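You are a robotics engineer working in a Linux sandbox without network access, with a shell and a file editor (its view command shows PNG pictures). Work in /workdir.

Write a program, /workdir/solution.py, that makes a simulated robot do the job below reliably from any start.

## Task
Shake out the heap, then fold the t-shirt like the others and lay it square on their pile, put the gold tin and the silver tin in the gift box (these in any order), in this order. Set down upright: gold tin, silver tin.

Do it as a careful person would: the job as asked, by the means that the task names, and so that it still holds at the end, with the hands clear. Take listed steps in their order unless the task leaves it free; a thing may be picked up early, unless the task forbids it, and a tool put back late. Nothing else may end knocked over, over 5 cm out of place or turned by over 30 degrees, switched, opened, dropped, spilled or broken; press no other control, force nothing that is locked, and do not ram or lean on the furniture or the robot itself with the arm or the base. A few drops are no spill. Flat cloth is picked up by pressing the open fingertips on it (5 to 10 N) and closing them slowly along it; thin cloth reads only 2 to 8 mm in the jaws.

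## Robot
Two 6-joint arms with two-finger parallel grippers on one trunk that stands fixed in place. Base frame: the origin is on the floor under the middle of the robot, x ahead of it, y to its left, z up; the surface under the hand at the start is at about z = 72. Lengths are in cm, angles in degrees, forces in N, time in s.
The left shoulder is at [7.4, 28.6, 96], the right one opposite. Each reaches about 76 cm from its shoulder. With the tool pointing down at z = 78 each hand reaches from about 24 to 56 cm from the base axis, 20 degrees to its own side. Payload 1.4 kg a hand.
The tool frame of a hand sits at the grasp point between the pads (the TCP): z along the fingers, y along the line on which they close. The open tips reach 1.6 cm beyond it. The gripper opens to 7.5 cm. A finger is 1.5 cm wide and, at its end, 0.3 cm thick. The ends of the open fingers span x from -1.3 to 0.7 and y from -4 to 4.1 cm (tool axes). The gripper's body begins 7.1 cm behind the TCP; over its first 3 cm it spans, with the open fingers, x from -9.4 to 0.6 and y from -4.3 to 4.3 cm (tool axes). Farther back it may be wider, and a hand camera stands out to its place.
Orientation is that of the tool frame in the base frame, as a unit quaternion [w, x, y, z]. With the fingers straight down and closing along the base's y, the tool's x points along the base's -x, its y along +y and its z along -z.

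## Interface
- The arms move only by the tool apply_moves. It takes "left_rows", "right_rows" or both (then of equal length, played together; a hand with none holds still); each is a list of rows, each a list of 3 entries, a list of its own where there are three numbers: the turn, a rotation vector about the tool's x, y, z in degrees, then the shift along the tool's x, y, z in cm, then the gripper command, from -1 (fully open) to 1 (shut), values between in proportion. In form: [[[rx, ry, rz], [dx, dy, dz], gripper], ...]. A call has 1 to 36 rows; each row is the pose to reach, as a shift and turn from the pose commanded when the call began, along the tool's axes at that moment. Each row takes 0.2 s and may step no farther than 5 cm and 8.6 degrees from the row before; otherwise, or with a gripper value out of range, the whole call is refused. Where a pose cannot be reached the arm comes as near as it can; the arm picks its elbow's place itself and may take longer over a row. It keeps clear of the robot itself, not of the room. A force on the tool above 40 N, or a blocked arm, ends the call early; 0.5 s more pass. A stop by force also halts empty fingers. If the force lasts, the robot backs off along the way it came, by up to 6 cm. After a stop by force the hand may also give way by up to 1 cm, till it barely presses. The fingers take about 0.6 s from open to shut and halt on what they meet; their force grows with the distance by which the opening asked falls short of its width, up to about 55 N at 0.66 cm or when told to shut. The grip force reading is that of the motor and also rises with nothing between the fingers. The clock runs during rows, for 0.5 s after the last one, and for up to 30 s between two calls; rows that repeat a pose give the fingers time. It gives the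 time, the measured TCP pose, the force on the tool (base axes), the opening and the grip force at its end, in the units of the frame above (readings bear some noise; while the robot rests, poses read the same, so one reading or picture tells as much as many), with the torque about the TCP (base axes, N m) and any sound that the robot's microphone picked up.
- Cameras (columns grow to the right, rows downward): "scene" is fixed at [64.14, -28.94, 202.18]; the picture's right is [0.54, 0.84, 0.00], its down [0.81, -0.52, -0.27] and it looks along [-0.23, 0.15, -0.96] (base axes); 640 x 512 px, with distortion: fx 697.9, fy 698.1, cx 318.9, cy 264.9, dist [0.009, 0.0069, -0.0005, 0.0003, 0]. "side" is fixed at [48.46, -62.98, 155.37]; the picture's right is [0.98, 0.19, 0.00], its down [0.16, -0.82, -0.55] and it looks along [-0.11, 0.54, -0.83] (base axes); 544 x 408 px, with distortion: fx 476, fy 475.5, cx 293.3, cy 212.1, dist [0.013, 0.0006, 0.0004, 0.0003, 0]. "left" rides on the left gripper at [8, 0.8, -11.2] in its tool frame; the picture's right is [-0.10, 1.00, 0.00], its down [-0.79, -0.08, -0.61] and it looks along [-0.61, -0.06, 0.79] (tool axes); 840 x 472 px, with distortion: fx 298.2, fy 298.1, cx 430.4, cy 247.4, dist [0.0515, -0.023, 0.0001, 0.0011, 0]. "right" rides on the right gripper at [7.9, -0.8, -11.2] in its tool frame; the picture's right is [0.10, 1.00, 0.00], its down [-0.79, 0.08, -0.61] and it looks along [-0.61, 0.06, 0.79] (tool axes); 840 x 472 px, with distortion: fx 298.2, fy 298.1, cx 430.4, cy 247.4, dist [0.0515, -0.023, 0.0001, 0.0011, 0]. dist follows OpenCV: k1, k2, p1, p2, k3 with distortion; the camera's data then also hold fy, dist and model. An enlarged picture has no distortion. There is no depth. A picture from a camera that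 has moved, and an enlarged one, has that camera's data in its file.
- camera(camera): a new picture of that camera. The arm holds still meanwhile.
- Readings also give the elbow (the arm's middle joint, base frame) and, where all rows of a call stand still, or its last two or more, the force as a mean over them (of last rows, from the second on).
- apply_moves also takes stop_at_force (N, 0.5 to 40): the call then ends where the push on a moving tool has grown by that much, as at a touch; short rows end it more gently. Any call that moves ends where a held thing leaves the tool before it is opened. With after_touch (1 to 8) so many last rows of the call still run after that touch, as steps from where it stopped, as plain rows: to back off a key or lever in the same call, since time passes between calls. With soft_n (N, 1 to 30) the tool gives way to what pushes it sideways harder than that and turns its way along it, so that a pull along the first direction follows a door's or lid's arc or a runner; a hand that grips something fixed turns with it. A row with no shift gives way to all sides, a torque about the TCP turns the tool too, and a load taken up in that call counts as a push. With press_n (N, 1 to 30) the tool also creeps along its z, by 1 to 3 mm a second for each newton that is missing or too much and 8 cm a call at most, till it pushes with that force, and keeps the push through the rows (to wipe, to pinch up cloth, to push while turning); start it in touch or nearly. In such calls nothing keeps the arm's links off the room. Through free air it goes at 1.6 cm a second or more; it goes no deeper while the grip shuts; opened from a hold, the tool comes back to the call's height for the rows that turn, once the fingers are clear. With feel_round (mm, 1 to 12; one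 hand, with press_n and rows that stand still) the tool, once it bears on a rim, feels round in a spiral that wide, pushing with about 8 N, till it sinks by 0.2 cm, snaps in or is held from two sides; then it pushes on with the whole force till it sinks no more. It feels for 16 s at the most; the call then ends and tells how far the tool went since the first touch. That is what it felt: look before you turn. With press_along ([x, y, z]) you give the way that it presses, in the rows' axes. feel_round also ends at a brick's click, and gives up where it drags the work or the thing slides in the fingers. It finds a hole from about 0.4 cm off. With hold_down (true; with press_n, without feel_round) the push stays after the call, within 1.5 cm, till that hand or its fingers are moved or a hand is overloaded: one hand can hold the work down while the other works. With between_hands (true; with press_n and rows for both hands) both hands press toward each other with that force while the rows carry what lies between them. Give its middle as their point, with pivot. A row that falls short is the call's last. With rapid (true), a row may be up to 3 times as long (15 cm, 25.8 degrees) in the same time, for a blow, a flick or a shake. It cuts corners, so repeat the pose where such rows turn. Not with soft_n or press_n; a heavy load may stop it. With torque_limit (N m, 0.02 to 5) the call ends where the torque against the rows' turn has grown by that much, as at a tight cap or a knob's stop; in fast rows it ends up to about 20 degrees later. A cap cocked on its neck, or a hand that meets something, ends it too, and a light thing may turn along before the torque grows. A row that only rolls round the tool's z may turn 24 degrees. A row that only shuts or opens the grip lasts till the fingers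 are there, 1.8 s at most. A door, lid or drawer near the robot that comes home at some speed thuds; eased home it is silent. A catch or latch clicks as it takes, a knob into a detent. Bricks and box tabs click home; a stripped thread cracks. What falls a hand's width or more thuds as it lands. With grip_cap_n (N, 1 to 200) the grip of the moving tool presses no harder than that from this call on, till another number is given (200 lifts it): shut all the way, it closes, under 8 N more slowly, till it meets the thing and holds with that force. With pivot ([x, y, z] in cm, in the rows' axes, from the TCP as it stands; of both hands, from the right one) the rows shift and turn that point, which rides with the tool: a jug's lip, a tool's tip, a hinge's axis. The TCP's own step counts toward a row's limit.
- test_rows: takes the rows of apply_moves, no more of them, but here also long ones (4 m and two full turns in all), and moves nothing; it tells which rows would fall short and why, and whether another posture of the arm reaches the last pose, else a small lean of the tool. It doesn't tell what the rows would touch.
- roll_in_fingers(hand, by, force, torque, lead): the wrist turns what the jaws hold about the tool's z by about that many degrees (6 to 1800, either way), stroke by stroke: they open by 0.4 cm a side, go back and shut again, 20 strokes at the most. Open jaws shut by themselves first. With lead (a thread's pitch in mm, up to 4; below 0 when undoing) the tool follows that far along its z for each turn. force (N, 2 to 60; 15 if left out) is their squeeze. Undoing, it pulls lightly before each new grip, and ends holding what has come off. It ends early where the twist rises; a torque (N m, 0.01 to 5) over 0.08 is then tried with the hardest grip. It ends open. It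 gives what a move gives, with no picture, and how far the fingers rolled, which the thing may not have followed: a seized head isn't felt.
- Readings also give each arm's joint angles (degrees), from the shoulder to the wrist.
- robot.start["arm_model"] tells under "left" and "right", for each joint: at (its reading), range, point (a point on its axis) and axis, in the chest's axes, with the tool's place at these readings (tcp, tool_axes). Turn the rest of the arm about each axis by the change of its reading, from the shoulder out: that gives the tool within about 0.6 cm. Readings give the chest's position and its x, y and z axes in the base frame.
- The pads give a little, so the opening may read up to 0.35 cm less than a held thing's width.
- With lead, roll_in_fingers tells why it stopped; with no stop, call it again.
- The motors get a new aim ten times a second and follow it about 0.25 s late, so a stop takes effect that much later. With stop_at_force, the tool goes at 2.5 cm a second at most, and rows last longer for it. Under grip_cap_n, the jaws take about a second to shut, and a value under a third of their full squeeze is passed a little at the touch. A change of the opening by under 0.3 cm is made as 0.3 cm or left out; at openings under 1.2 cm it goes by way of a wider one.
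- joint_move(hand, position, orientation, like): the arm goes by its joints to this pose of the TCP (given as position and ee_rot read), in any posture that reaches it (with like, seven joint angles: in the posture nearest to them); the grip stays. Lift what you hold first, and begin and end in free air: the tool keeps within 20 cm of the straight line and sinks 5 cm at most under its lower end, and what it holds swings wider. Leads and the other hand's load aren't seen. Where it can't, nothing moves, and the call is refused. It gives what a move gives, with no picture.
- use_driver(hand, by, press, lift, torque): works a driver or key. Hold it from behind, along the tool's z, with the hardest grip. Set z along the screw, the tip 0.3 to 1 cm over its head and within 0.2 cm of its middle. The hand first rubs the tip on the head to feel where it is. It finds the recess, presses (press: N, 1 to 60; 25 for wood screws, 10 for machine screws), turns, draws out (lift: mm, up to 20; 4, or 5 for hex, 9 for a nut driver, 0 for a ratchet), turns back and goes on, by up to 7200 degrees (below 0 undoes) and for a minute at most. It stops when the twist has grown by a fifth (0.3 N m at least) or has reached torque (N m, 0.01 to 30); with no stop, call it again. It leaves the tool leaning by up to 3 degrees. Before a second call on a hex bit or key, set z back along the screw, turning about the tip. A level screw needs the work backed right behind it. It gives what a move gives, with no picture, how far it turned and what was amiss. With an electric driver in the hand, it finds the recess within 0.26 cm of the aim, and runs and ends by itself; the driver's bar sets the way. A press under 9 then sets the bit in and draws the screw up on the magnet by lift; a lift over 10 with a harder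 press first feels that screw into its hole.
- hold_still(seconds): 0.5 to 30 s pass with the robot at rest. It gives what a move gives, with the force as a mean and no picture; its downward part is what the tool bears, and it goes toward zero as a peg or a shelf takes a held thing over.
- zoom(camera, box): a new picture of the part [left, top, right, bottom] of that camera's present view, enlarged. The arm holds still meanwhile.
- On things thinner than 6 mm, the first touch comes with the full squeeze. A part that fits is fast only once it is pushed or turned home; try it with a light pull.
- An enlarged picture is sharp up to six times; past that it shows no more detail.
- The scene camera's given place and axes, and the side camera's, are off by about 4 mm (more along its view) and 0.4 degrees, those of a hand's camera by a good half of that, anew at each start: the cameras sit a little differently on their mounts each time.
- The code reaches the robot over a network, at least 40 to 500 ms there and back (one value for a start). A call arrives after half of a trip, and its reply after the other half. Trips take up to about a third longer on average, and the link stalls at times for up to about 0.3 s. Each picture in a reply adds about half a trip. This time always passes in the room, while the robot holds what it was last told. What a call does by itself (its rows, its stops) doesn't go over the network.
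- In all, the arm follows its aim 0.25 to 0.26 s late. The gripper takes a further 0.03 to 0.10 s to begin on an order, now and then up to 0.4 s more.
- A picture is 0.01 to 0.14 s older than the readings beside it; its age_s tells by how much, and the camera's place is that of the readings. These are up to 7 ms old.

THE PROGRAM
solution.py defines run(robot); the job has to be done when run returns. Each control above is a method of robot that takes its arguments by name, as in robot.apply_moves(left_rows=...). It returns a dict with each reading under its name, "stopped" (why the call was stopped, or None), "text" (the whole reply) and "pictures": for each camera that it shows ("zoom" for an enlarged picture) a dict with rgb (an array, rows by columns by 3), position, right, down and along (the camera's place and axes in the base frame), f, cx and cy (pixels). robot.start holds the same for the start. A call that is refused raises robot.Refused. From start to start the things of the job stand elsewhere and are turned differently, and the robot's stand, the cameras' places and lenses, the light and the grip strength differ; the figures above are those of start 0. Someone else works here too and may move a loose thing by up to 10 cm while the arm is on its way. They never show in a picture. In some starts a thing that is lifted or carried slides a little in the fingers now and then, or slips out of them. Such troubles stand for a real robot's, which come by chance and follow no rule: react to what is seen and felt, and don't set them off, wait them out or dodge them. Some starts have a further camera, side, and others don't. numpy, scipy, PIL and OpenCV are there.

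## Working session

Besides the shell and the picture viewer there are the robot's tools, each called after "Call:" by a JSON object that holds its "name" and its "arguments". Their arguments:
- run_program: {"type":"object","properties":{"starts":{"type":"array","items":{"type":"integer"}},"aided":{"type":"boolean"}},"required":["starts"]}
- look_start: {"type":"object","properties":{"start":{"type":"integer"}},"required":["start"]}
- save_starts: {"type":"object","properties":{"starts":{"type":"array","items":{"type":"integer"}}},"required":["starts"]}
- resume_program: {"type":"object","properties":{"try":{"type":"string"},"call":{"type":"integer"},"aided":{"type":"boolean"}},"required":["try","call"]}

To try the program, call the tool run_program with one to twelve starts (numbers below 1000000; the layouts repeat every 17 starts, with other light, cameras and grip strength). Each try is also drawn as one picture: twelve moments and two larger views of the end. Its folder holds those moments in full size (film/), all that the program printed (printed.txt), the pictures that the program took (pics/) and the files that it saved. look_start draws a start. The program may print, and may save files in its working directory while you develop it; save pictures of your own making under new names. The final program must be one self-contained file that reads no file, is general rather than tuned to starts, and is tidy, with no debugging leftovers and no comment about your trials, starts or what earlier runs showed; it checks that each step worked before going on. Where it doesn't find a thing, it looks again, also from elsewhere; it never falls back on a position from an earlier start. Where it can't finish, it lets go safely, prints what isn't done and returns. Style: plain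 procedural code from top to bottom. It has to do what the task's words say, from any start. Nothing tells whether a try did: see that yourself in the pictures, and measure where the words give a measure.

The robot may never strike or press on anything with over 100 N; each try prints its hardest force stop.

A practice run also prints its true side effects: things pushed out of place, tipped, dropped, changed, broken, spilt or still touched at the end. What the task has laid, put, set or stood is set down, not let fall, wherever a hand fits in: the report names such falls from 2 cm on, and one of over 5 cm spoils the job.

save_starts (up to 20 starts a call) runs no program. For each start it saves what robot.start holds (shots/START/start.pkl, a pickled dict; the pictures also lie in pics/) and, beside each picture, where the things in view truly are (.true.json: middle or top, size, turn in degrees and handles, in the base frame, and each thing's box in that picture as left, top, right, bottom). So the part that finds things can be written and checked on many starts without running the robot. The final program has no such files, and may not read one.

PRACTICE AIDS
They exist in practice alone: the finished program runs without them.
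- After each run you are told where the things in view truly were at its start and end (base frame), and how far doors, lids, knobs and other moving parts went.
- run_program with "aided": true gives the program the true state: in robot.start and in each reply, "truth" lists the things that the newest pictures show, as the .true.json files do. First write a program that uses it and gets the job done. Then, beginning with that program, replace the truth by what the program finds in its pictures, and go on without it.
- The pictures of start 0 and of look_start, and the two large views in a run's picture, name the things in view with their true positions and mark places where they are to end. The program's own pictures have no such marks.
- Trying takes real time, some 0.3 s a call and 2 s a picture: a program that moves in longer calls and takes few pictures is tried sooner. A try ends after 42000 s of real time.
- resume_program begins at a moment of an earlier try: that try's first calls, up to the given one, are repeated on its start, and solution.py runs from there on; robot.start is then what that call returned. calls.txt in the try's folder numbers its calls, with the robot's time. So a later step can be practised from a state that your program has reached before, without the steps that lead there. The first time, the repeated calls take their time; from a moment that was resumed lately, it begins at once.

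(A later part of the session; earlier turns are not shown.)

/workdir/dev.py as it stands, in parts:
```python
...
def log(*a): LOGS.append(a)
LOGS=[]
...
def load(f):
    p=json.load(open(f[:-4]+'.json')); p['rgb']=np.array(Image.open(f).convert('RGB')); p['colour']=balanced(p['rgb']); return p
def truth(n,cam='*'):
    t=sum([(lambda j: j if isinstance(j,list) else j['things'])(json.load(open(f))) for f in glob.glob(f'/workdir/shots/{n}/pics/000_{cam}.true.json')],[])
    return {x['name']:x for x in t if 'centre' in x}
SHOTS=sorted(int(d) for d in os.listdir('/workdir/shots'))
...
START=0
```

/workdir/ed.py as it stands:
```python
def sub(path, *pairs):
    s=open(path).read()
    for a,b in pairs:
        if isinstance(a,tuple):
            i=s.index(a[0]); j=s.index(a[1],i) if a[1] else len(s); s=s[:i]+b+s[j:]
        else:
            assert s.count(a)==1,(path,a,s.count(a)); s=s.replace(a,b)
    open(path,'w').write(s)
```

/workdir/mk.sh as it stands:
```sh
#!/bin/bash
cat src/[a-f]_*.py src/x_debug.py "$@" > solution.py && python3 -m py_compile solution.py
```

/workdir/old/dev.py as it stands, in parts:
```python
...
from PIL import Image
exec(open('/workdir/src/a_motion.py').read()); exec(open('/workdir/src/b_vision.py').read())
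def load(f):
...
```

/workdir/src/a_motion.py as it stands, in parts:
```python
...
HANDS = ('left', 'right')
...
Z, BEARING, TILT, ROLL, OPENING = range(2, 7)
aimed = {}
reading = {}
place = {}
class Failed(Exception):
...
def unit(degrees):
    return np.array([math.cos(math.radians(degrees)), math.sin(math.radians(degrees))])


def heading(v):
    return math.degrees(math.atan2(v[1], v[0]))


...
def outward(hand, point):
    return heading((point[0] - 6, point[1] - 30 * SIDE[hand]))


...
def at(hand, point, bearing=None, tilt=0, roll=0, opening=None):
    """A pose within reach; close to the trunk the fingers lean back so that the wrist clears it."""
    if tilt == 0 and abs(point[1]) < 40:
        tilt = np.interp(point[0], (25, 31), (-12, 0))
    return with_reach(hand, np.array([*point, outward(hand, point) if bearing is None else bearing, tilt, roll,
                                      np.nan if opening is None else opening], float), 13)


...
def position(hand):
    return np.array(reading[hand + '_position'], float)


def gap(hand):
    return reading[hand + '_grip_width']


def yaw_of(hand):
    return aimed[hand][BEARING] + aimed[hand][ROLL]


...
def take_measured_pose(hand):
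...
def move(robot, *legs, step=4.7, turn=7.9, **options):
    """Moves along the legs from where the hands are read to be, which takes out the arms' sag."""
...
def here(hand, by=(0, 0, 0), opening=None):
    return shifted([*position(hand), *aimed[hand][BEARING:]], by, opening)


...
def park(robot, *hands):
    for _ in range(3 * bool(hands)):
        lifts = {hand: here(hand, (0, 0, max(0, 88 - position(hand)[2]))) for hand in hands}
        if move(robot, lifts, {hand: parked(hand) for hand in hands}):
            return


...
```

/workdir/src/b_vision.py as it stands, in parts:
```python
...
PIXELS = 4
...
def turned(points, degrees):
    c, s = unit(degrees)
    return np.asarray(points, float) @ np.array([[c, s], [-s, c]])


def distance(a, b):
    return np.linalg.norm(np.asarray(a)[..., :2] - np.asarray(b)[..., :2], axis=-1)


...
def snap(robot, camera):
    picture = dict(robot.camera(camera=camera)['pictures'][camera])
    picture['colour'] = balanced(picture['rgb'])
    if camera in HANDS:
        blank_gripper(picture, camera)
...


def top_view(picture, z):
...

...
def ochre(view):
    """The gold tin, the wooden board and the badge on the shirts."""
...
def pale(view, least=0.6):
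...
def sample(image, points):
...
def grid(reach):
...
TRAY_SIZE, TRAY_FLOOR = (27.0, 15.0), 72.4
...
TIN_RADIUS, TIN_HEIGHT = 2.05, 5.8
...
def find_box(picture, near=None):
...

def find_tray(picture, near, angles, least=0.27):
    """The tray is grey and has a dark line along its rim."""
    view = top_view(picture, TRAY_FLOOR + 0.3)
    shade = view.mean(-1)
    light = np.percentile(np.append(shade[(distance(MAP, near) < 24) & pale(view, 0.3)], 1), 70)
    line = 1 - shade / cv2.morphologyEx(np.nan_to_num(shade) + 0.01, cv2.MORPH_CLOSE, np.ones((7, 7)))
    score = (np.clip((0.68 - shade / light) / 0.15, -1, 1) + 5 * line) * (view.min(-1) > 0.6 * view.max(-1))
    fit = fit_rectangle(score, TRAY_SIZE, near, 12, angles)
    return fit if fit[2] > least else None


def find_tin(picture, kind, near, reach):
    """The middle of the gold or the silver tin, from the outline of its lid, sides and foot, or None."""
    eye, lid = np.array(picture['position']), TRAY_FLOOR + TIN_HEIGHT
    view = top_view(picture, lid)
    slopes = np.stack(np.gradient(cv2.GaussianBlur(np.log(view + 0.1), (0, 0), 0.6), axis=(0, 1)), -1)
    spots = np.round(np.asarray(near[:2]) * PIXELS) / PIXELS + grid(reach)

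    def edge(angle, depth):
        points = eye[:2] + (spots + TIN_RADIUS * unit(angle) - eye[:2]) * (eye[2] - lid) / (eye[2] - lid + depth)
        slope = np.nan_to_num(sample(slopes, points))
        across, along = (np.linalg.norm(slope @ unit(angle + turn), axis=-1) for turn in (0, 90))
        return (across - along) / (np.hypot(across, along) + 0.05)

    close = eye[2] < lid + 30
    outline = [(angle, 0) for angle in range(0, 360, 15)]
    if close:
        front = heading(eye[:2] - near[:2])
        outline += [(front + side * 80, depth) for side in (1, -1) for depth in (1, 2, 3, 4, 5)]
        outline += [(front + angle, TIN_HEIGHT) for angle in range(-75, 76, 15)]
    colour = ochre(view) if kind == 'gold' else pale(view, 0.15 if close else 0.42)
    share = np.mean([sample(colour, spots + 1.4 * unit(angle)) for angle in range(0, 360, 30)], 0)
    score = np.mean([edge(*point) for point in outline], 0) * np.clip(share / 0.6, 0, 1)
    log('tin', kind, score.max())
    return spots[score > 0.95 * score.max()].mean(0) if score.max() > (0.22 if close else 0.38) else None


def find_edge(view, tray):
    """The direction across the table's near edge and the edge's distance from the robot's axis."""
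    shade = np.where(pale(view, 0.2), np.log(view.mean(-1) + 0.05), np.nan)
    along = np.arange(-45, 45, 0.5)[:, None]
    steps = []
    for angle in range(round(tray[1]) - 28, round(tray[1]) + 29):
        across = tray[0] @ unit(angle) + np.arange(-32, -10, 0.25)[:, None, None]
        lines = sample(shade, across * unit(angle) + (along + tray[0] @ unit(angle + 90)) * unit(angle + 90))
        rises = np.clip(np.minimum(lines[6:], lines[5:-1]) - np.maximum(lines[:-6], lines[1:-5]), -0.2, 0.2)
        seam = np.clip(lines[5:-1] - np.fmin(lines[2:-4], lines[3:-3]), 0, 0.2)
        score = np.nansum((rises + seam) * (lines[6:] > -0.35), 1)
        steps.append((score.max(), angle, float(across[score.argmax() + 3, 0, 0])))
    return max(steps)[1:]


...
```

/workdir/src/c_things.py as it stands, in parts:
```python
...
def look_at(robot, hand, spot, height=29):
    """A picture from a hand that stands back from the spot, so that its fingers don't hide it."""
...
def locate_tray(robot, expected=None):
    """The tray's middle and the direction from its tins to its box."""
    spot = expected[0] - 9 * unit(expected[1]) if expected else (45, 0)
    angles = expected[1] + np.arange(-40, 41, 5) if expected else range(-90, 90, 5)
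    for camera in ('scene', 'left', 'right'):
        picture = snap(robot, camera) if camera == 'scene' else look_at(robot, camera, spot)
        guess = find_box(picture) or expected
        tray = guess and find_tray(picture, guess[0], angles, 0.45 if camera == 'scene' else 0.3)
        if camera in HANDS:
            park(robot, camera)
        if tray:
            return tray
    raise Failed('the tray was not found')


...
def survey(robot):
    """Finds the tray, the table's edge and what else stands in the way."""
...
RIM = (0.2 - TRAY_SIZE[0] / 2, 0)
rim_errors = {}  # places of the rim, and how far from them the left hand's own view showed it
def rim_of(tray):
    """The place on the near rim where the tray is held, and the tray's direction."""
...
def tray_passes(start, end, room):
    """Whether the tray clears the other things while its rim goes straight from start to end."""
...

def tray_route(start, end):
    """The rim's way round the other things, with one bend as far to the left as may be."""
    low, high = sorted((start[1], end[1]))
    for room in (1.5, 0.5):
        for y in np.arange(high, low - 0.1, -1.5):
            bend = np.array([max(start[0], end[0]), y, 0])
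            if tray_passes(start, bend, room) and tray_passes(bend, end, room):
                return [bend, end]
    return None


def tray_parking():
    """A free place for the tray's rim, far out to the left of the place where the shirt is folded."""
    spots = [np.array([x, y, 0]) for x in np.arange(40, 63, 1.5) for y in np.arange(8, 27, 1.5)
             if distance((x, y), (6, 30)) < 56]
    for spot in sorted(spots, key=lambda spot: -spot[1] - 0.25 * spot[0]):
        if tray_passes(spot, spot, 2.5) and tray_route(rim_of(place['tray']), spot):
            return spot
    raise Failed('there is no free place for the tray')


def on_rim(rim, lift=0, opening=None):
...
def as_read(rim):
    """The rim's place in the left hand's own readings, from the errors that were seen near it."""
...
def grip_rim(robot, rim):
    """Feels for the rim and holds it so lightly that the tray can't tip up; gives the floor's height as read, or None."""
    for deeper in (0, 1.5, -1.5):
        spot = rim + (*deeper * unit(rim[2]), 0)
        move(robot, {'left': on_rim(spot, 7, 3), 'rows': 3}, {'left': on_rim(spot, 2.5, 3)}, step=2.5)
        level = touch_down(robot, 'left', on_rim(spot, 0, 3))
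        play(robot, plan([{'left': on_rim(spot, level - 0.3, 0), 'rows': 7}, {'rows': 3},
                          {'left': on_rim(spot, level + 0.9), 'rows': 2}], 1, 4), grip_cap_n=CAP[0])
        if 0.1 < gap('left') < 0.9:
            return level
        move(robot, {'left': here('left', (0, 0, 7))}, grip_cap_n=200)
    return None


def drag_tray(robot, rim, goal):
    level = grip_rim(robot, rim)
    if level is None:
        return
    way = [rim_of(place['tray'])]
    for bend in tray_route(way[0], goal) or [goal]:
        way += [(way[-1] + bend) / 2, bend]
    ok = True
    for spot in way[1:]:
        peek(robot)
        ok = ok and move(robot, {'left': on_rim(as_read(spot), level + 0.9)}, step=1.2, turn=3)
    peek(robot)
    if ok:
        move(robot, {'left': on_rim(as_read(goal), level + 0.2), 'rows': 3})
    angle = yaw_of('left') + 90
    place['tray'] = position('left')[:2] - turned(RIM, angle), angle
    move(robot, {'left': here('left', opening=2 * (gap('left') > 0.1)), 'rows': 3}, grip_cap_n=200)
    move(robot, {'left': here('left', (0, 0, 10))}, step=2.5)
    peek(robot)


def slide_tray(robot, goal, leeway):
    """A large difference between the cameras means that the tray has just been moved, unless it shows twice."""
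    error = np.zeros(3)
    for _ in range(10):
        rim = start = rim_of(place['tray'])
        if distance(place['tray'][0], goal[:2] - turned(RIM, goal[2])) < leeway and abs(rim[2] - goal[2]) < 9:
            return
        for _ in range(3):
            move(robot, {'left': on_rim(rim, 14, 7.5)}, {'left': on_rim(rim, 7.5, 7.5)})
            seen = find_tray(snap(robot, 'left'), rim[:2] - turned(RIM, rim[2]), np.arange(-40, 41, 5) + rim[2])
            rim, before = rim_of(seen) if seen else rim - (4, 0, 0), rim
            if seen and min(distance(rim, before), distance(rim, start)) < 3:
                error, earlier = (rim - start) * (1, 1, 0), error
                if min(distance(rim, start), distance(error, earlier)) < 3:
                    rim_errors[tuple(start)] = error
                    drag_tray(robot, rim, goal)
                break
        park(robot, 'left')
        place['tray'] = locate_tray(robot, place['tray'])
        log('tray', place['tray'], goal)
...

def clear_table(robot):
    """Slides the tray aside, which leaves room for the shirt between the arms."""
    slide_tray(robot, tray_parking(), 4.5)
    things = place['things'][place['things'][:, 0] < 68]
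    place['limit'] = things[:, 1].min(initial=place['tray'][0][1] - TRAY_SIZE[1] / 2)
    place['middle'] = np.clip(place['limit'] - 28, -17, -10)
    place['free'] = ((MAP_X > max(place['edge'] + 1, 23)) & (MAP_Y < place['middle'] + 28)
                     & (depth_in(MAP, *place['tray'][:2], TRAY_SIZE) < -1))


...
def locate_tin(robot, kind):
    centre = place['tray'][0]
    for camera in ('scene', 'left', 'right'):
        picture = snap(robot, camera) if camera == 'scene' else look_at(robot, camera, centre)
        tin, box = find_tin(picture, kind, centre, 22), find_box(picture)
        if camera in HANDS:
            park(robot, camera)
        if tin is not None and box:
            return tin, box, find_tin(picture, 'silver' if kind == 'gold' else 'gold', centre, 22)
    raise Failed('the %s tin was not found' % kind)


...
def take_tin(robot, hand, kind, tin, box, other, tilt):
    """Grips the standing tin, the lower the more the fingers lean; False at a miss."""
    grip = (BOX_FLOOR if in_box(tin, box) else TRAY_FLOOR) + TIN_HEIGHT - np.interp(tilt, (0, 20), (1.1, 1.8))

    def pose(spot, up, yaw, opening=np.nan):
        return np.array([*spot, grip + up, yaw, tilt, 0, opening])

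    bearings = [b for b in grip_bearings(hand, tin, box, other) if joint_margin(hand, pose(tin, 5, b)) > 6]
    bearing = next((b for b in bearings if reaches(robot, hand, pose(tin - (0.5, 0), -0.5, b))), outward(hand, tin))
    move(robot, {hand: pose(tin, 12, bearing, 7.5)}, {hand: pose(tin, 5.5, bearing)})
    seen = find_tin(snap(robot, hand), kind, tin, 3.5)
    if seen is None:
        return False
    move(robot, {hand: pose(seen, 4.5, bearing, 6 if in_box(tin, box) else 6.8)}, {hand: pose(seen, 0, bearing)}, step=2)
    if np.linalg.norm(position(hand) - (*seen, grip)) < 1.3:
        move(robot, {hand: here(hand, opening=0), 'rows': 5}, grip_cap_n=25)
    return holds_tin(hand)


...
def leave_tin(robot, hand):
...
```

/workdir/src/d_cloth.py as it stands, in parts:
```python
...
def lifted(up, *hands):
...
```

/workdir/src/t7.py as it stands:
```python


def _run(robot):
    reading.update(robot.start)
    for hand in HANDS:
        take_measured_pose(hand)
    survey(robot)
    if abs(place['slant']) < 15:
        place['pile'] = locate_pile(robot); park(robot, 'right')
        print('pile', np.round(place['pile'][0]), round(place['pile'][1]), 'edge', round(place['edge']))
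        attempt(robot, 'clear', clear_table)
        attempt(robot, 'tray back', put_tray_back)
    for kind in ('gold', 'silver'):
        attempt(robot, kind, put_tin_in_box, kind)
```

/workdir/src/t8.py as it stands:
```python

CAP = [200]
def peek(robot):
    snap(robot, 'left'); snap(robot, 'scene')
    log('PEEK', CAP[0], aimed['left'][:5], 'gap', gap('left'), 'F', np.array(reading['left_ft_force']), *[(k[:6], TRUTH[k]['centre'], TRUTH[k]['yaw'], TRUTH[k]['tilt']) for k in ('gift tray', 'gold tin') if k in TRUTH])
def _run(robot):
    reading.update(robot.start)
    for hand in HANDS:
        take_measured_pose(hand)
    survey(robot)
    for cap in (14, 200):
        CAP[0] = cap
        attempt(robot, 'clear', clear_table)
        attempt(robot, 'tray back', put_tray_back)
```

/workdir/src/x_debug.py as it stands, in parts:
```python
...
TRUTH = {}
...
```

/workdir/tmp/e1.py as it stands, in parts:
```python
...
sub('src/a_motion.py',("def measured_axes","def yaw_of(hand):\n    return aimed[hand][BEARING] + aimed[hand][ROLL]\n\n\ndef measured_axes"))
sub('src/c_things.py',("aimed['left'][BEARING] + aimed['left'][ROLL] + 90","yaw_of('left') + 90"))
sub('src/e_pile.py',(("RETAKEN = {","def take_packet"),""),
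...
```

```bash
cd /workdir && for s in 109 111; do echo == $s; grep -E '^PEEK|^tray' runs/062_start$s/log.txt | tr -d "[]'()" | sed 's/, /,/g; s/gold t.*//' | cut -c1-150; done; echo; grep -E '^PEEK|^tray|grip_rim|drag_tray<.* t=' runs/062_start123/log.txt | tr -d "[]'()" | sed 's/, /,/g;s/gold t.*//' | cut -c1-130 | head -64
```

```text
== 109
PEEK 14 34.7,-0.3,74.8,-9.0,0.0 gap 0.57 F 1.6,-0.5,0.3 gift t,47.0,-6.6,72.5,-109.0,0 
PEEK 14 46.8,9.6,74.8,-9.0,0.0 gap 0.49 F -1.2,0.1,-1.7 gift t,57.1,4.4,72.9,-106.0,2 
PEEK 14 58.8,19.4,74.8,0.0,10.0 gap 0.45 F -1.8,-0.6,-1.8 gift t,72.4,17.7,72.9,-92.0,1 
PEEK 14 58.8,19.4,74.8,0.0,10.0 gap 0.45 F -2.0,0.9,-1.3 gift t,72.4,17.8,72.9,-92.0,1 
PEEK 14 58.8,19.4,74.8,0.0,10.0 gap 0.45 F -1.0,1.1,-2.2 gift t,72.5,17.8,73.0,-92.0,2 
PEEK 14 59.5,19.9,84.7,0.0,14.0 gap 1.99 F 2.2,0.5,-1.3 gift t,72.5,17.9,72.5,-92.0,0 
tray 68.8,18.2,-5.5,0.83 59.5,18.5,0.0
PEEK 14 57.9,19.2,74.6,-6.0,6.0 gap 0.43 F 2.0,-1.2,0.7 gift t,72.4,17.8,72.5,-93.0,0 
PEEK 14 57.8,19.2,74.6,-2.8,6.0 gap 0.4 F 0.9,-0.5,0.3 gift t,70.7,18.2,72.5,-93.0,0 
PEEK 14 57.8,19.2,74.6,0.0,6.0 gap 0.4 F -2.0,0.2,-2.1 gift t,70.1,18.9,73.1,-90.0,2 
PEEK 14 45.7,8.2,74.6,-4.5,0.0 gap 0.33 F 2.4,-0.5,-0.8 gift t,59.2,8.1,72.5,-91.0,0 
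PEEK 14 34.1,-2.9,74.6,-9.0,0.0 gap 0.32 F -1.2,1.7,-1.9 gift t,46.2,-5.6,72.9,-96.0,1 
PEEK 14 34.1,-3.4,84.5,-9.0,0.0 gap 1.99 F -0.4,0.6,0.1 gift t,46.2,-5.6,72.5,-96.0,0 
tray 47.0,-5.8,-7.0,1.15 34.9,-4.7,-9.0
PEEK 200 33.0,-2.4,74.9,-7.0,0.0 gap 0.27 F 2.1,-0.3,0.4 gift t,46.2,-5.6,72.5,-96.0,0 
PEEK 200 47.0,8.1,74.9,-3.5,0.0 gap 0.26 F -3.1,2.0,-1.4 gift t,57.5,6.2,73.0,-93.0,2 
PEEK 200 61.3,18.2,74.8,0.0,16.0 gap 0.27 F 0.5,0.3,-4.0 gift t,74.3,17.6,74.5,-88.0,8 
PEEK 200 61.3,18.2,74.8,0.0,16.0 gap 0.27 F -3.2,0.8,-4.1 gift t,75.1,18.4,74.4,-88.0,8 
PEEK 200 61.3,18.2,74.8,0.0,16.0 gap 0.27 F -3.2,0.6,-3.1 gift t,75.6,18.3,74.9,-87.0,7 
PEEK 200 63.0,19.0,84.7,0.0,22.0 gap 1.96 F 2.8,-0.2,-0.6 gift t,76.4,18.3,72.5,-88.0,0 
tray 72.8,18.8,0.0,0.79 59.5,18.5,0.0
PEEK 200 62.7,18.8,74.5,-2.5,20.0 gap 0.51 F 1.9,-0.9,-0.3 gift t,76.5,17.9,72.7,-90.0,1 
PEEK 200 61.3,18.7,74.6,0.0,16.0 gap 0.43 F 1.9,-0.4,0.9 gift t,74.2,18.8,72.5,-88.0,0 
PEEK 200 61.3,18.7,74.6,0.0,16.0 gap 0.4 F -3.0,0.7,-2.2 gift t,73.6,18.9,73.0,-88.0,2 
PEEK 200 47.9,7.8,74.6,-4.5,0.0 gap 0.26 F -0.8,0.8,-2.8 gift t,62.2,7.0,72.8,-92.0,1 
PEEK 200 34.1,-2.9,74.6,-9.0,0.0 gap 0.26 F 0.6,-0.3,-3.1 gift t,46.8,-5.8,72.8,-97.0,1 
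PEEK 200 34.4,-3.6,84.7,-9.0,0.0 gap 1.99 F 0.7,0.2,-0.2 gift t,46.6,-6.1,72.5,-96.0,0 
tray 47.5,-6.2,-6.5,1.2 34.9,-4.7,-9.0
== 111
PEEK 14 22.2,6.4,75.2,9.5,-12.2 gap 0.38 F 1.8,-1.1,0.2 gift t,35.5,9.1,72.5,-81.0,0 
PEEK 14 41.4,16.0,75.2,4.2,0.0 gap 0.28 F -1.0,-0.4,-1.9 gift t,53.4,17.2,73.3,-87.0,3 
PEEK 14 60.7,25.6,75.2,0.0,10.0 gap 0.32 F -5.6,-0.2,-1.8 gift t,73.9,25.4,72.8,-91.0,1 
PEEK 14 60.7,25.6,75.2,0.0,10.0 gap 0.32 F -5.0,-0.3,-1.4 gift t,74.0,25.5,72.9,-91.0,2 
PEEK 14 60.7,25.6,75.2,0.0,10.0 gap 0.32 F -2.7,0.4,-1.5 gift t,74.0,25.5,72.9,-91.0,2 
PEEK 14 61.5,25.8,85.1,0.0,16.0 gap 2.06 F 3.1,-0.6,-0.4 gift t,74.3,25.6,72.5,-91.0,0 
tray 74.2,26.0,-2.0,0.73 61.0,26.0,0.0
PEEK 14 60.7,25.2,74.9,0.0,10.0 gap 0.38 F -2.1,0.7,-1.7 gift t,74.5,25.7,72.5,-91.0,0 
PEEK 14 60.7,25.3,74.9,-1.0,10.0 gap 0.38 F 2.4,0.1,0.2 gift t,74.2,25.7,72.5,-91.0,0 
PEEK 14 60.7,25.3,74.9,0.0,10.0 gap 0.38 F 2.2,-0.3,-1.7 gift t,74.0,25.7,72.5,-91.0,0 
PEEK 14 41.4,16.0,74.9,4.2,0.0 gap 0.32 F 2.5,-0.7,-2.6 gift t,54.6,18.5,73.2,-85.0,3 
PEEK 14 22.2,6.4,74.9,8.5,-12.2 gap 0.35 F 2.7,-0.7,-2.4 gift t,36.4,9.5,73.1,-81.0,2 
PEEK 14 21.9,6.0,84.7,8.5,-12.2 gap 1.99 F -0.2,0.1,-0.2 gift t,35.7,9.3,72.5,-81.0,0 
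tray 35.5,9.8,8.5,0.86 22.1,7.5,8.5
PEEK 200 22.2,6.5,75.2,10.0,-12.2 gap 0.32 F -0.1,-0.6,-1.1 gift t,35.7,9.3,72.5,-81.0,0 
PEEK 200 41.5,15.8,75.2,4.2,0.0 gap 0.24 F -1.7,0.7,-0.3 gift t,53.3,17.4,73.2,-86.0,3 
PEEK 200 60.7,24.8,75.2,0.0,10.0 gap 0.24 F -4.6,1.4,-2.8 gift t,73.4,24.8,72.6,-90.0,0 
PEEK 200 60.7,24.8,75.2,0.0,10.0 gap 0.24 F 0.3,0.1,-2.2 gift t,73.9,25.2,72.7,-90.0,1 
PEEK 200 60.7,24.8,75.2,0.0,10.0 gap 0.24 F -2.5,0.3,-3.5 gift t,73.9,25.2,72.9,-90.0,2 
PEEK 200 62.2,24.8,85.7,0.0,18.0 gap 1.99 F 4.0,-0.8,-0.1 gift t,74.1,25.2,72.5,-90.0,0 
tray 74.0,25.8,0.0,0.71 61.0,26.0,0.0
PEEK 200 60.4,25.0,74.9,0.0,10.0 gap 0.32 F 1.5,0.9,2.5 gift t,74.3,25.2,72.6,-90.0,0 
PEEK 200 60.4,24.8,74.9,0.0,10.0 gap 0.32 F 3.2,0.3,-0.2 gift t,74.0,25.2,72.7,-90.0,0 
PEEK 200 60.4,24.8,74.9,0.0,10.0 gap 0.32 F 4.6,-0.2,-0.9 gift t,73.3,25.1,72.6,-90.0,0 
PEEK 200 41.2,15.6,74.9,4.2,0.0 gap 0.24 F 2.1,0.4,-2.9 gift t,54.6,16.8,73.0,-85.0,2 
PEEK 200 22.1,6.3,74.9,8.5,-12.5 gap 0.28 F 3.2,1.2,-0.5 gift t,37.8,8.5,73.2,-80.0,3 
PEEK 200 20.4,6.3,84.6,8.5,-12.5 gap 1.99 F 0.1,-0.3,-0.4 gift t,34.3,8.4,72.5,-82.0,0 
tray 34.2,9.0,8.0,0.83 22.1,7.5,8.5

tray 41.2,-8.2,-7.5,1.08 58.0,11.0,0.0
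17 grip_rim<drag_tray t=28/27 l 26.4,-12.8,76.8,-8,-1,-90 e0.3,0.1,-0.0 1° F-0,2,-0 w3.06
18 touch_down<grip_rim t=29/29 l 26.4,-12.8,73.9,-8,-1,-90 e0.2,-0.2,0.7 1° F0,0,3 w3.06
19 grip_rim<drag_tray t=32/35 l 26.4,-12.8,75.5,-8,-1,-90 e0.2,-0.0,-0.8 1° F1,-4,0 w0.29
PEEK 14 26.4,-12.8,75.5,-7.5,-1.4 gap 0.29 F 1.0,-3.9,0.2 gift t,41.6,-9.3,72.5,-97.0,0 
22 drag_tray<slide_tray t=36/42 l 41.3,-7.9,75.5,-4,14,-90 e-1.3,0.4,-0.5 3° F-1,1,-2 w0.34
PEEK 14 41.3,-7.9,75.5,-3.8,14.0 gap 0.34 F -1.3,1.1,-1.8 gift t,53.9,-3.6,72.6,-95.0,0 
25 drag_tray<slide_tray t=40/49 l 56.2,-2.5,75.2,0,38,-90 e-0.2,-0.7,0.5 3° F-6,2,2 w0.53
PEEK 14 56.2,-2.5,75.2,0.0,38.0 gap 0.53 F -6.5,2.3,2.4 gift t,69.4,0.3,72.5,-93.0,0 
28 drag_tray<slide_tray t=42/53 l 56.5,2.9,75.3,0,26,-90 e1.5,-1.6,0.5 4° F2,-4,2 w0.47
PEEK 14 56.5,2.9,75.3,0.0,26.0 gap 0.47 F 1.7,-3.7,1.7 gift t,70.9,4.0,72.5,-96.0,0 
31 drag_tray<slide_tray t=44/58 l 56.8,8.3,75.4,0,16,-90 e0.7,-0.1,0.1 5° F4,-5,1 w0.47
PEEK 14 56.8,8.3,75.4,0.0,16.0 gap 0.47 F 3.7,-4.8,1.2 gift t,70.1,10.0,72.5,-99.0,0 
34 drag_tray<slide_tray t=45/61 l 56.8,8.3,74.7,0,16,-90 e0.4,0.0,0.7 5° F3,-3,3 w0.47
35 drag_tray<slide_tray t=47/63 l 57.2,8.4,75.5,0,16,-90 e-0.7,1.4,-0.4 2° F0,-0,1 w1.98
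36 drag_tray<slide_tray t=48/64 l 56.5,9.8,85.1,0,18,-90 e-0.8,0.8,-1.7 1° F3,-2,0 w1.98
PEEK 14 56.5,9.8,85.1,0.0,18.0 gap 1.98 F 3.2,-2.3,0.4 gift t,69.1,10.3,72.5,-100.0,0 
tray 68.8,11.2,-9.5,0.82 58.0,11.0,0.0
tray 68.8,11.2,-9.5,0.82 58.0,11.0,0.0
51 grip_rim<drag_tray t=72/89 l 57.9,10.4,76.8,-9,14,-90 e0.5,-0.3,0.4 1° F-1,1,1 w2.98
52 touch_down<grip_rim t=74/90 l 57.9,10.4,73.9,-9,14,-90 e0.2,-0.2,1.0 1° F-2,0,6 w2.98
53 grip_rim<drag_tray t=77/94 l 57.9,10.4,75.8,-9,14,-90 e-0.3,0.2,-0.7 1° F2,-1,3 w0.34
PEEK 14 57.9,10.4,75.8,-9.0,14.0 gap 0.34 F 2.1,-0.7,3.0 gift t,69.6,10.2,72.5,-100.0,0 
56 drag_tray<slide_tray t=79/97 l 58.8,9.7,75.8,-5,18,-90 e-0.8,0.4,-0.6 2° F-2,1,-1 w0.38
PEEK 14 58.8,9.7,75.8,-4.8,18.0 gap 0.38 F -2.1,1.3,-1.2 gift t,70.1,10.8,72.5,-96.0,0 
59 drag_tray<slide_tray t=80/101 l 59.8,8.9,75.7,0,24,-90 e-0.3,-0.3,-0.3 3° F-2,1,-1 w0.44
PEEK 14 59.8,8.9,75.7,0.0,24.0 gap 0.44 F -2.4,0.7,-0.9 gift t,71.6,10.5,72.5,-91.0,0 
62 drag_tray<slide_tray t=82/104 l 59.8,8.4,75.7,0,24,-90 e-0.0,0.1,-0.3 3° F-4,2,-2 w0.46
PEEK 14 59.8,8.4,75.7,0.0,24.0 gap 0.46 F -4.3,2.2,-1.6 gift t,71.8,10.5,72.5,-91.0,0 
65 drag_tray<slide_tray t=83/108 l 59.8,8.0,75.7,0,26,-90 e0.0,0.3,-0.2 3° F3,-2,0 w0.46
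PEEK 14 59.8,8.0,75.7,0.0,26.0 gap 0.46 F 2.6,-2.0,0.5 gift t,71.9,10.4,72.5,-91.0,0 
68 drag_tray<slide_tray t=84/111 l 59.8,8.0,75.0,0,26,-90 e-0.0,0.3,0.4 3° F-2,3,1 w0.46
69 drag_tray<slide_tray t=85/112 l 59.8,8.2,75.4,0,26,-90 e0.9,-0.7,0.4 1° F-2,1,1 w1.96
70 drag_tray<slide_tray t=87/113 l 60.6,7.5,85.8,0,30,-90 e0.2,-0.2,-0.6 1° F2,-1,-1 w1.96
PEEK 14 60.6,7.5,85.8,0.0,30.0 gap 1.96 F 1.9,-0.7,-0.9 gift t,72.3,10.4,72.5,-91.0,0 
tray 72.0,11.5,0.0,0.86 58.0,11.0,0.0
tray 72.0,11.5,0.0,0.86 28.1,-6.5,-7.5
85 grip_rim<drag_tray t=111/139 l 60.6,8.6,76.7,-4,24,-90 e0.3,-0.2,0.4 1° F-2,0,1 w2.98
86 touch_down<grip_rim t=113/140 l 60.6,8.6,73.8,-4,24,-90 e0.1,-0.2,1.7 1° F-4,-0,7 w2.98
87 grip_rim<drag_tray t=116/143 l 60.6,8.6,76.4,-4,24,-90 e-0.1,-0.1,-1.0 1° F-1,-0,3 w0.51
PEEK 14 60.6,8.6,76.4,-3.5,24.0 gap 0.51 F -0.9,-0.2,2.8 gift t,72.8,10.0,72.5,-92.0,0 
90 drag_tray<slide_tray t=118/148 l 60.2,3.3,76.3,0,34,-90 e-0.7,0.9,-0.7 3° F-3,4,-0 w0.59
PEEK 14 60.2,3.3,76.3,0.0,34.0 gap 0.59 F -2.9,3.5,-0.5 gift t,72.5,6.6,72.5,-90.0,0 
93 drag_tray<slide_tray t=120/152 l 59.7,-2.0,76.0,0,46,-90 e0.6,-0.4,1.1 1° F-1,-0,-1 w0.00
PEEK 14 60.3,-2.4,77.1,-0.5,45.1 gap 0.0 F -0.6,-0.4,-0.6 gift t,73.1,4.4,72.5,-88.0,0 
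PEEK 14 60.3,-2.4,77.1,-0.5,45.1 gap 0.0 F -0.6,-0.4,-0.6 gift t,73.1,4.4,72.5,-88.0,0 
PEEK 14 60.3,-2.4,77.1,-0.5,45.1 gap 0.0 F -0.6,-0.4,-0.6 gift t,73.1,4.4,72.5,-88.0,0 
100 drag_tray<slide_tray t=122/158 l 60.3,-2.4,77.1,-0,45,-89 e0.0,0.0,-0.0 0° F1,1,-0 w0.00
101 drag_tray<slide_tray t=124/159 l 60.3,-2.4,87.1,-0,49,-89 e-0.2,0.1,-1.2 1° F3,-3,-0 w0.00
PEEK 14 60.3,-2.4,87.1,-0.5,49.1 gap 0.0 F 2.7,-2.6,-0.2 gift t,73.1,4.4,72.5,-88.0,0 
tray 72.8,5.5,2.35,0.88 28.1,-6.5,-7.5
110 grip_rim<drag_tray t=136/172 l 59.5,1.8,76.5,-1,36,-90 e-0.4,0.1,-0.4 1° F-1,0,2 w3.02
111 touch_down<grip_rim t=138/173 l 59.5,1.8,73.6,-1,36,-90 e0.1,-0.1,2.3 2° F-7,1,9 w3.02
112 grip_rim<drag_tray t=141/177 l 59.5,1.8,76.8,-1,36,-90 e0.4,-0.3,-1.0 3° F0,-0,1 w0.61
PEEK 14 59.5,1.8,76.8,-1.1,36.0 gap 0.61 F 0.5,-0.4,1.3 gift t,73.4,3.7,72.5,-91.0,0 
115 drag_tray<slide_tray t=143/181 l 59.7,-0.4,76.7,1,44,-90 e-0.7,1.2,-0.4 2° F-2,2,3 w0.00
PEEK 14 59.0,0.7,76.3,3.6,43.9 gap 0.0 F -2.1,2.3,2.9 gift t,73.4,3.7,72.5,-91.0,0 
PEEK 14 59.0,0.7,76.3,3.6,43.9 gap 0.0 F -2.1,2.3,2.9 gift t,73.4,3.7,72.5,-91.0,0 
PEEK 14 59.0,0.7,76.3,3.6,43.9 gap 0.0 F -2.1,2.3,2.9 gift t,73.4,3.7,72.5,-91.0,0 
PEEK 14 59.0,0.7,76.3,3.6,43.9 gap 0.0 F -2.1,2.3,2.9 gift t,73.4,3.7,72.5,-91.0,0 
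124 drag_tray<slide_tray t=146/189 l 59.0,0.7,76.3,4,44,-92 e0.0,0.1,0.0 0° F1,0,1 w0.00
125 drag_tray<slide_tray t=147/190 l 59.0,0.8,86.3,4,44,-92 e-0.3,0.4,-1.5 1° F2,-1,-1 w0.00
PEEK 14 59.0,0.8,86.3,3.6,43.9 gap 0.0 F 2.0,-1.1,-1.0 gift t,73.4,3.7,72.5,-91.0,0 
tray 73.0,4.8,-0.86,0.86 28.1,-6.5,-7.5
```

```bash
cd /workdir && python3 - <<'E'
from ed import sub
sub('src/c_things.py',
(("def tray_route(", "def tray_parking("), '''def tray_route(start, end):
    """The rim's way round the other things: short, with one bend, and not far out from the left arm."""
    def effort(bend):
        return distance(start, bend) + distance(bend, end) + 3 * max(distance(bend, (6, 30)) - 50, 0)

    low, high = np.minimum(start, end), np.maximum(start, end)
    bends = [np.array([x, y, 0]) for x in np.linspace(low[0], high[0], 14) for y in np.linspace(low[1], high[1], 14)]
    for room in (1.5, 0.5):
        for bend in [(start + end) / 2] + sorted(bends, key=effort):
            if tray_passes(start, bend, room) and tray_passes(bend, end, room):
                return [bend, end]
    return None


'''),
("grip_cap_n=CAP[0]","grip_cap_n=16"),
(("def drag_tray(", "def clear_table("), '''def drag_tray(robot, rim, goal):
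    level = grip_rim(robot, rim)
    if level is None:
        return
    route = tray_route(rim_of(place['tray']), goal) or [goal]
    if move(robot, *({'left': on_rim(as_read(bend), level + 0.8)} for bend in route), step=1.1, turn=3):
        move(robot, {'left': on_rim(as_read(goal), level + 0.2), 'rows': 3})
    angle = yaw_of('left') + 90
    place['tray'] = position('left')[:2] - turned(RIM, angle), angle
    move(robot, {'left': here('left', opening=2 * (gap('left') > 0.1)), 'rows': 3}, grip_cap_n=200)
    move(robot, {'left': here('left', (0, 0, 10))}, step=2.5)


def sight_rim(robot, start):
    """Where the left hand sees the rim from close above it, or None."""
    rim, reach = start, 12
    for _ in range(3):
        move(robot, {'left': on_rim(rim, 14, 7.5)}, {'left': on_rim(rim, 7.5, 7.5)})
        seen = find_tray(snap(robot, 'left'), rim[:2] - turned(RIM, rim[2]), reach, rim[2] + reach * np.linspace(-3, 3, 15))
        if not seen:
            rim = rim - (4, 0, 0)
        elif distance(rim_of(seen), rim) < 3:
            return rim_of(seen)
        else:
            rim, reach = rim_of(seen), 3
    return None


def slide_tray(robot, goal, leeway):
    """A large difference between the cameras means that the tray has just been moved, unless it shows twice."""
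    error = np.zeros(3)
    for _ in range(10):
        start = rim_of(place['tray'])
        if distance(place['tray'][0], goal[:2] - turned(RIM, goal[2])) < leeway and abs(start[2] - goal[2]) < 12:
            return
        rim = sight_rim(robot, start)
        if rim is not None:
            error, earlier = (rim - start) * (1, 1, 0), error
            if min(distance(rim, start), distance(error, earlier)) < 3:
                rim_errors[tuple(start)] = np.minimum(error, (0.5, 9, 0))
                drag_tray(robot, rim, goal)
        park(robot, 'left')
        place['tray'] = locate_tray(robot, place['tray'])
        log('tray', place['tray'], goal)
    raise Failed('the tray did not get to its place')


'''),
("find_tray(picture, guess[0], angles, 0.45", "find_tray(picture, guess[0], 12, angles, 0.45"))
sub('src/b_vision.py',("def find_tray(picture, near, angles, least=0.27)","def find_tray(picture, near, reach, angles, least=0.27)"),("TRAY_SIZE, near, 12, angles)","TRAY_SIZE, near, reach, angles)"))
E
./mk.sh src/t7.py; sed -n 1,70p dev.py
```

```text
import os,json,glob,sys,pickle
import numpy as np, cv2
from PIL import Image
for _f in sorted(glob.glob('/workdir/src/[a-e]_*.py')): exec(open(_f).read())
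def log(*a): LOGS.append(a)
LOGS=[]
def dump(*a,**k): pass
def load(f):
    p=json.load(open(f[:-4]+'.json')); p['rgb']=np.array(Image.open(f).convert('RGB')); p['colour']=balanced(p['rgb']); return p
def truth(n,cam='*'):
    t=sum([(lambda j: j if isinstance(j,list) else j['things'])(json.load(open(f))) for f in glob.glob(f'/workdir/shots/{n}/pics/000_{cam}.true.json')],[])
    return {x['name']:x for x in t if 'centre' in x}
SHOTS=sorted(int(d) for d in os.listdir('/workdir/shots'))
def fine(p,z,box,k=12):
    X_,Y_=np.meshgrid(np.arange(box[1],box[0],-1/k),np.arange(box[3],box[2],-1/k),indexing='ij')
    px=project(p,np.dstack([X_,Y_,np.full_like(X_,z)]))
    im=cv2.remap(p['rgb'],np.nan_to_num(px,nan=-99).astype(np.float32),None,cv2.INTER_CUBIC)[:,:,::-1].copy()
    for x in range(int(np.ceil(box[0]/5))*5,box[1],5):
        r=int((box[1]-x)*k); im[min(r,len(im)-1),::4]=(0,0,255); cv2.putText(im,str(x),(0,r),0,0.4,(0,0,255))
    for y in range(int(np.ceil(box[2]/5))*5,box[3],5):
        c=min(int((box[3]-y)*k),im.shape[1]-1); im[::4,c]=(0,0,255); cv2.putText(im,str(y),(c,10),0,0.4,(0,0,255))
    return im
def corners_of(c,a,size): return turned(np.array([(1,1),(1,-1),(-1,-1),(-1,1)])*np.array(size)/2,a)+c
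def show(view,lines=(),masks=(),box=(20,80,-60,25),text='',points=()):
    im=np.clip(np.nan_to_num(view)*215,0,255).astype(np.uint8)[:,:,::-1].copy()
    px=lambda p:(int((p[1]+110)*PIXELS),int((p[0]+40)*PIXELS))
    for m,c in zip(masks,((0,255,255),(255,0,255),(0,128,255))):
        cv2.drawContours(im,cv2.findContours(m.astype(np.uint8),cv2.RETR_LIST,cv2.CHAIN_APPROX_NONE)[0],-1,c,1)
    for P in lines: cv2.polylines(im,[np.array([px(p) for p in P])],True,(0,0,255),1)
    for p in points:
        if p is not None: cv2.circle(im,px(p),3,(0,0,255),-1)
    a,b=px((box[0],box[2])),px((box[1],box[3]))
    im=im[a[1]:b[1],a[0]:b[0]][::-1,::-1].copy()
    cv2.putText(im,text,(2,12),0,0.42,(255,0,0),1); return im
def tile(ims,cols,out='/workdir/tmp/m.png',scale=1):
    h=max(i.shape[0] for i in ims); w=max(i.shape[1] for i in ims)
    ims=[cv2.copyMakeBorder(i,0,h-i.shape[0],0,w-i.shape[1],0) for i in ims]
    while len(ims)%cols: ims.append(np.zeros_like(ims[0]))
    im=np.vstack([np.hstack(ims[i:i+cols]) for i in range(0,len(ims),cols)])
    cv2.imwrite(out,cv2.resize(im,None,fx=scale,fy=scale,interpolation=cv2.INTER_AREA))
exec(open('/workdir/coll.py').read())
def load_hand(f,hand='right',opening=7.5):
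    """a hand picture with the gripper blanked (pose rebuilt from the camera's)"""
    p=load(f); s=SIDE[hand]
    C=np.array([[-0.10*s,1,0],[-0.79,-0.08*s,-0.61],[-0.61,-0.06*s,0.79]]).T
    W=np.array([p['right'],p['down'],p['along']]).T
    R=Rotation.from_matrix(W@np.linalg.inv(C)); q=R.as_quat()
    reading[hand+'_ee_rot']=[q[3],*q[:3]]; reading[hand+'_position']=(np.array(p['position'])-R.apply([8,0.8*s,-11.2])).tolist(); reading[hand+'_grip_width']=opening
    blank_gripper(p,hand); take_measured_pose(hand); return p
def pic_of(run,s,call):
    """the file of the picture taken at my log index"""
    import re
    cams=[int(l.split()[0]) for l in open(f'/workdir/runs/{run}_start{s}/log.txt') if re.match(r'\d+ \S* ?(scene|side|left|right)( |$)',l)]
    fs=[f for f in sorted(glob.glob(f'/workdir/runs/{run}_start{s}/pics/*.png')) if '/000_' not in f]
    return fs[cams.index(call)]
def state_of(run,s,call):
    f=max(x for x in glob.glob(f'/workdir/runs/{run}_start{s}/d_*.pkl') if int(x.split('d_')[-1][:3])<=call)
    d=pickle.load(open(f,'rb')); v=np.full((*MAP_X.shape,3),np.nan,np.float32); v[200:540,140:620]=d['view']
    place.update(d['place']); aimed.update(d['aimed']); reading.update(d['reading'])
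    place['free']=MAP_X>max(place['edge']+1,23)
    zone=(MAP_X>place['edge']-1)&(depth_in(MAP,*place['pile'][:2],BOARD_SIZE)<-1)
    return v,patches((cloth_colour(v)|badge(v))&zone,60)[0],d['truth']
START=0
```

```bash
cd /workdir && python3 - <<'E'
from ed import sub
sub('src/b_vision.py',
(("def find_tin(", "def find_edge("), '''def on_tin(axis, toward, angle, along):
    """A point on a tin's wall from its middle: so far along its axis, and so far round from the side toward the eye."""
    aside = np.cross(axis, toward) / np.linalg.norm(np.cross(axis, toward))
    return TIN_RADIUS * unit(angle) @ (np.cross(aside, axis), aside) + np.multiply.outer(along, axis)


def find_tin(picture, kind, near, reach):
    """The middle of the gold or the silver tin, from its outline, and the direction of its axis if it lies; or Nones."""
    eye, lid = np.array(picture['position']), TRAY_FLOOR + TIN_HEIGHT
    close, toward = eye[2] < lid + 30, eye - (*near[:2], TRAY_FLOOR + 2.5)
    view = top_view(picture, lid)
    slopes = np.nan_to_num(np.stack(np.gradient(cv2.GaussianBlur(np.log(view + 0.1), (0, 0), 0.6), axis=(0, 1)), -1))
    colour = ochre(view) if kind == 'gold' else pale(view, 0.15 if close else 0.42)
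    spots = np.round(np.asarray(near[:2]) * PIXELS) / PIXELS + grid(reach).reshape(-1, 2)

    def fit(lying):
        axis = np.array([0, 0, 1] if lying is None else [*unit(lying), 0])
        level = TRAY_FLOOR + (TIN_HEIGHT / 2 if lying is None else TIN_RADIUS)

        def shown(middles, angle, along, size=1):
            point = size * on_tin(axis, toward, angle, 0) + along * axis
            return eye[:2] + (middles + point[:2] - eye[:2]) * (eye[2] - lid) / (eye[2] - level - point[2])

        def edge(angle, along):
            step = (angle + 1, along) if abs(along) == TIN_HEIGHT / 2 else (angle, along + 0.1)
            runs = heading(shown(near[:2], *step) - shown(near[:2], angle, along))
            slope = sample(slopes, shown(middles, angle, along))
            across, lengthwise = (np.linalg.norm(slope @ unit(runs + turn), axis=-1) for turn in (90, 0))
            return (across - lengthwise) / (np.hypot(across, lengthwise) + 0.05)

        outline = [(angle, TIN_HEIGHT / 2) for angle in range(0, 360, 15)]
        face = [(angle, TIN_HEIGHT / 2, 0.7) for angle in range(0, 360, 30)]
        if close or lying is not None:
            outline += [(angle, along) for angle in (-82, 82) for along in np.linspace(-2, 2, 7)]
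            outline += [(angle, -TIN_HEIGHT / 2) for angle in range(-75, 76, 15)]
        if lying is not None:
            face = [(angle, along) for angle in (-40, -15, 15, 40) for along in (-1.5, 0, 1.5)]
        share = np.mean([sample(colour, shown(spots, *point)) for point in face], 0)
        middles, share = spots[share >= 0.4 * share.max()], share[share >= 0.4 * share.max()]
        score = np.mean([edge(*point) for point in outline], 0) * np.clip(share / 0.6, 0, 1)
        return score.max(), middles[score >= score.max() - 0.02].mean(0), lying

    fits = [fit(None)]
    fits += [fit(heading(toward) + turn) for turn in range(-85, 90, 10)]
    score, middle, lying = max(fits, key=lambda found: found[0])
    log('tin', kind, fits[0][:2], max(fits[1:], key=lambda found: found[0]))
    return (middle, lying) if score > (0.22 if close else 0.38) else (None, None)


'''))
sub('src/c_things.py',
("tin, box = find_tin(picture, kind, centre, 22), find_box(picture)","tin, box = find_tin(picture, kind, centre, 22)[0], find_box(picture)"),
("else 'gold', centre, 22)","else 'gold', centre, 22)[0]"),
("seen = find_tin(snap(robot, hand), kind, tin, 3.5)","seen = find_tin(snap(robot, hand), kind, tin, 3.5)[0]"))
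open('src/t8.py','w').write('''
def topple(robot, kind, rng):
    t = TRUTH[kind + ' tin']; tin = np.array(t['centre'][:2]); b = TRUTH['gift box']; box = (np.array(b['centre'][:2]), b['yaw'] + 90)
    other = np.array(TRUTH[('gold' if kind == 'silver' else 'silver') + ' tin']['centre'][:2])
    hand = 'right'
    if take_tin(robot, hand, kind, tin, box, other, at(hand, (*tin, 84))[TILT]):
        where = rng.integers(3)
        spot = [box[0] + rng.uniform(-1.5, 1.5, 2), tin + rng.uniform(-1, 1, 2), box[0] + (-6, -14)][where]
        p = aimed[hand].copy()
        move(robot, lifted(8, hand), {hand: np.array([*spot, 83, outward(hand, spot) + rng.uniform(-70, 70), p[TILT] + 42, 0, np.nan])})
    leave_tin(robot, hand)
def _run(robot):
    reading.update(robot.start)
    for hand in HANDS:
        take_measured_pose(hand)
    survey(robot)
    rng = np.random.default_rng(START)
    for kind in ('gold', 'silver'):
        topple(robot, kind, rng)
    snap(robot, 'scene')
    for kind in ('gold', 'silver'):
        t = TRUTH[kind + ' tin']; log('TRUE', t)
        tin = np.array(t['centre'][:2])
        if t['centre'][2] > 70:
            look_at(robot, 'right', tin)
            move(robot, {'right': at('right', (*tin, 90), opening=7.5)}, {'right': at('right', (*tin, 82))})
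            snap(robot, 'right')
    park(robot, 'right')
''')
E
./mk.sh src/t8.py; cat > tmp/tn2.py <<'E'
from dev import *
import time
rows=[]
for n in SHOTS:
    p=load(f'shots/{n}/pics/000_scene.png'); T=truth(n,'scene')
    if 'gift tray' not in T: continue
    for k in ('gold','silver'):
        if k+' tin' not in T: continue
        t0=time.time(); m,l=find_tin(p,k,np.array(T['gift tray']['centre'][:2]),22); a=LOGS[-1]
        print(n,k[0],'%.2f/%.1f'%(a[2][0],distance(a[2][1],T[k+' tin']['centre'])),'%.2f/%.1f'%(a[3][0],distance(a[3][1],T[k+' tin']['centre'])),'%.1fs'%(time.time()-t0),end=' | ')
    print()
    if n>10: break
E
python3 tmp/tn2.py
```

```text
0 g 0.73/0.4 0.32/1.7 0.4s | 0 s 0.75/0.4 0.44/0.9 3.6s | 
1 g 0.65/0.4 0.33/0.5 0.4s | 1 s 0.79/0.6 0.42/9.9 3.2s | 
2 g 0.69/0.1 0.32/1.2 0.4s | 2 s 0.64/0.0 0.42/20.5 3.4s | 
3 g 0.72/0.6 0.39/1.6 0.4s | 3 s 0.79/0.7 0.57/1.6 2.9s | 
4 g 0.72/0.9 0.34/1.8 0.4s | 4 s 0.75/0.9 0.63/20.0 2.9s | 
5 g 0.68/1.2 0.34/2.5 0.4s | 5 s 0.62/1.0 0.40/16.3 3.6s | 
6 g 0.66/0.8 0.32/0.5 0.4s | 6 s 0.74/0.9 0.46/18.3 3.1s | 
7 g 0.79/0.4 0.57/1.6 0.4s | 7 s 0.70/0.3 0.49/16.9 3.5s | 
8 g 0.73/1.7 0.48/1.3 0.4s | 8 s 0.81/1.6 0.52/26.7 3.7s | 
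9 g 0.75/0.3 0.51/1.3 0.4s | 9 s 0.78/0.3 0.43/9.8 2.7s | 
10 g 0.63/0.8 0.32/1.1 0.4s | 10 s 0.77/0.9 0.41/17.1 3.0s | 
11 g 0.71/1.0 0.35/1.4 0.4s | 11 s 0.82/1.1 0.52/6.1 2.8s | 
```

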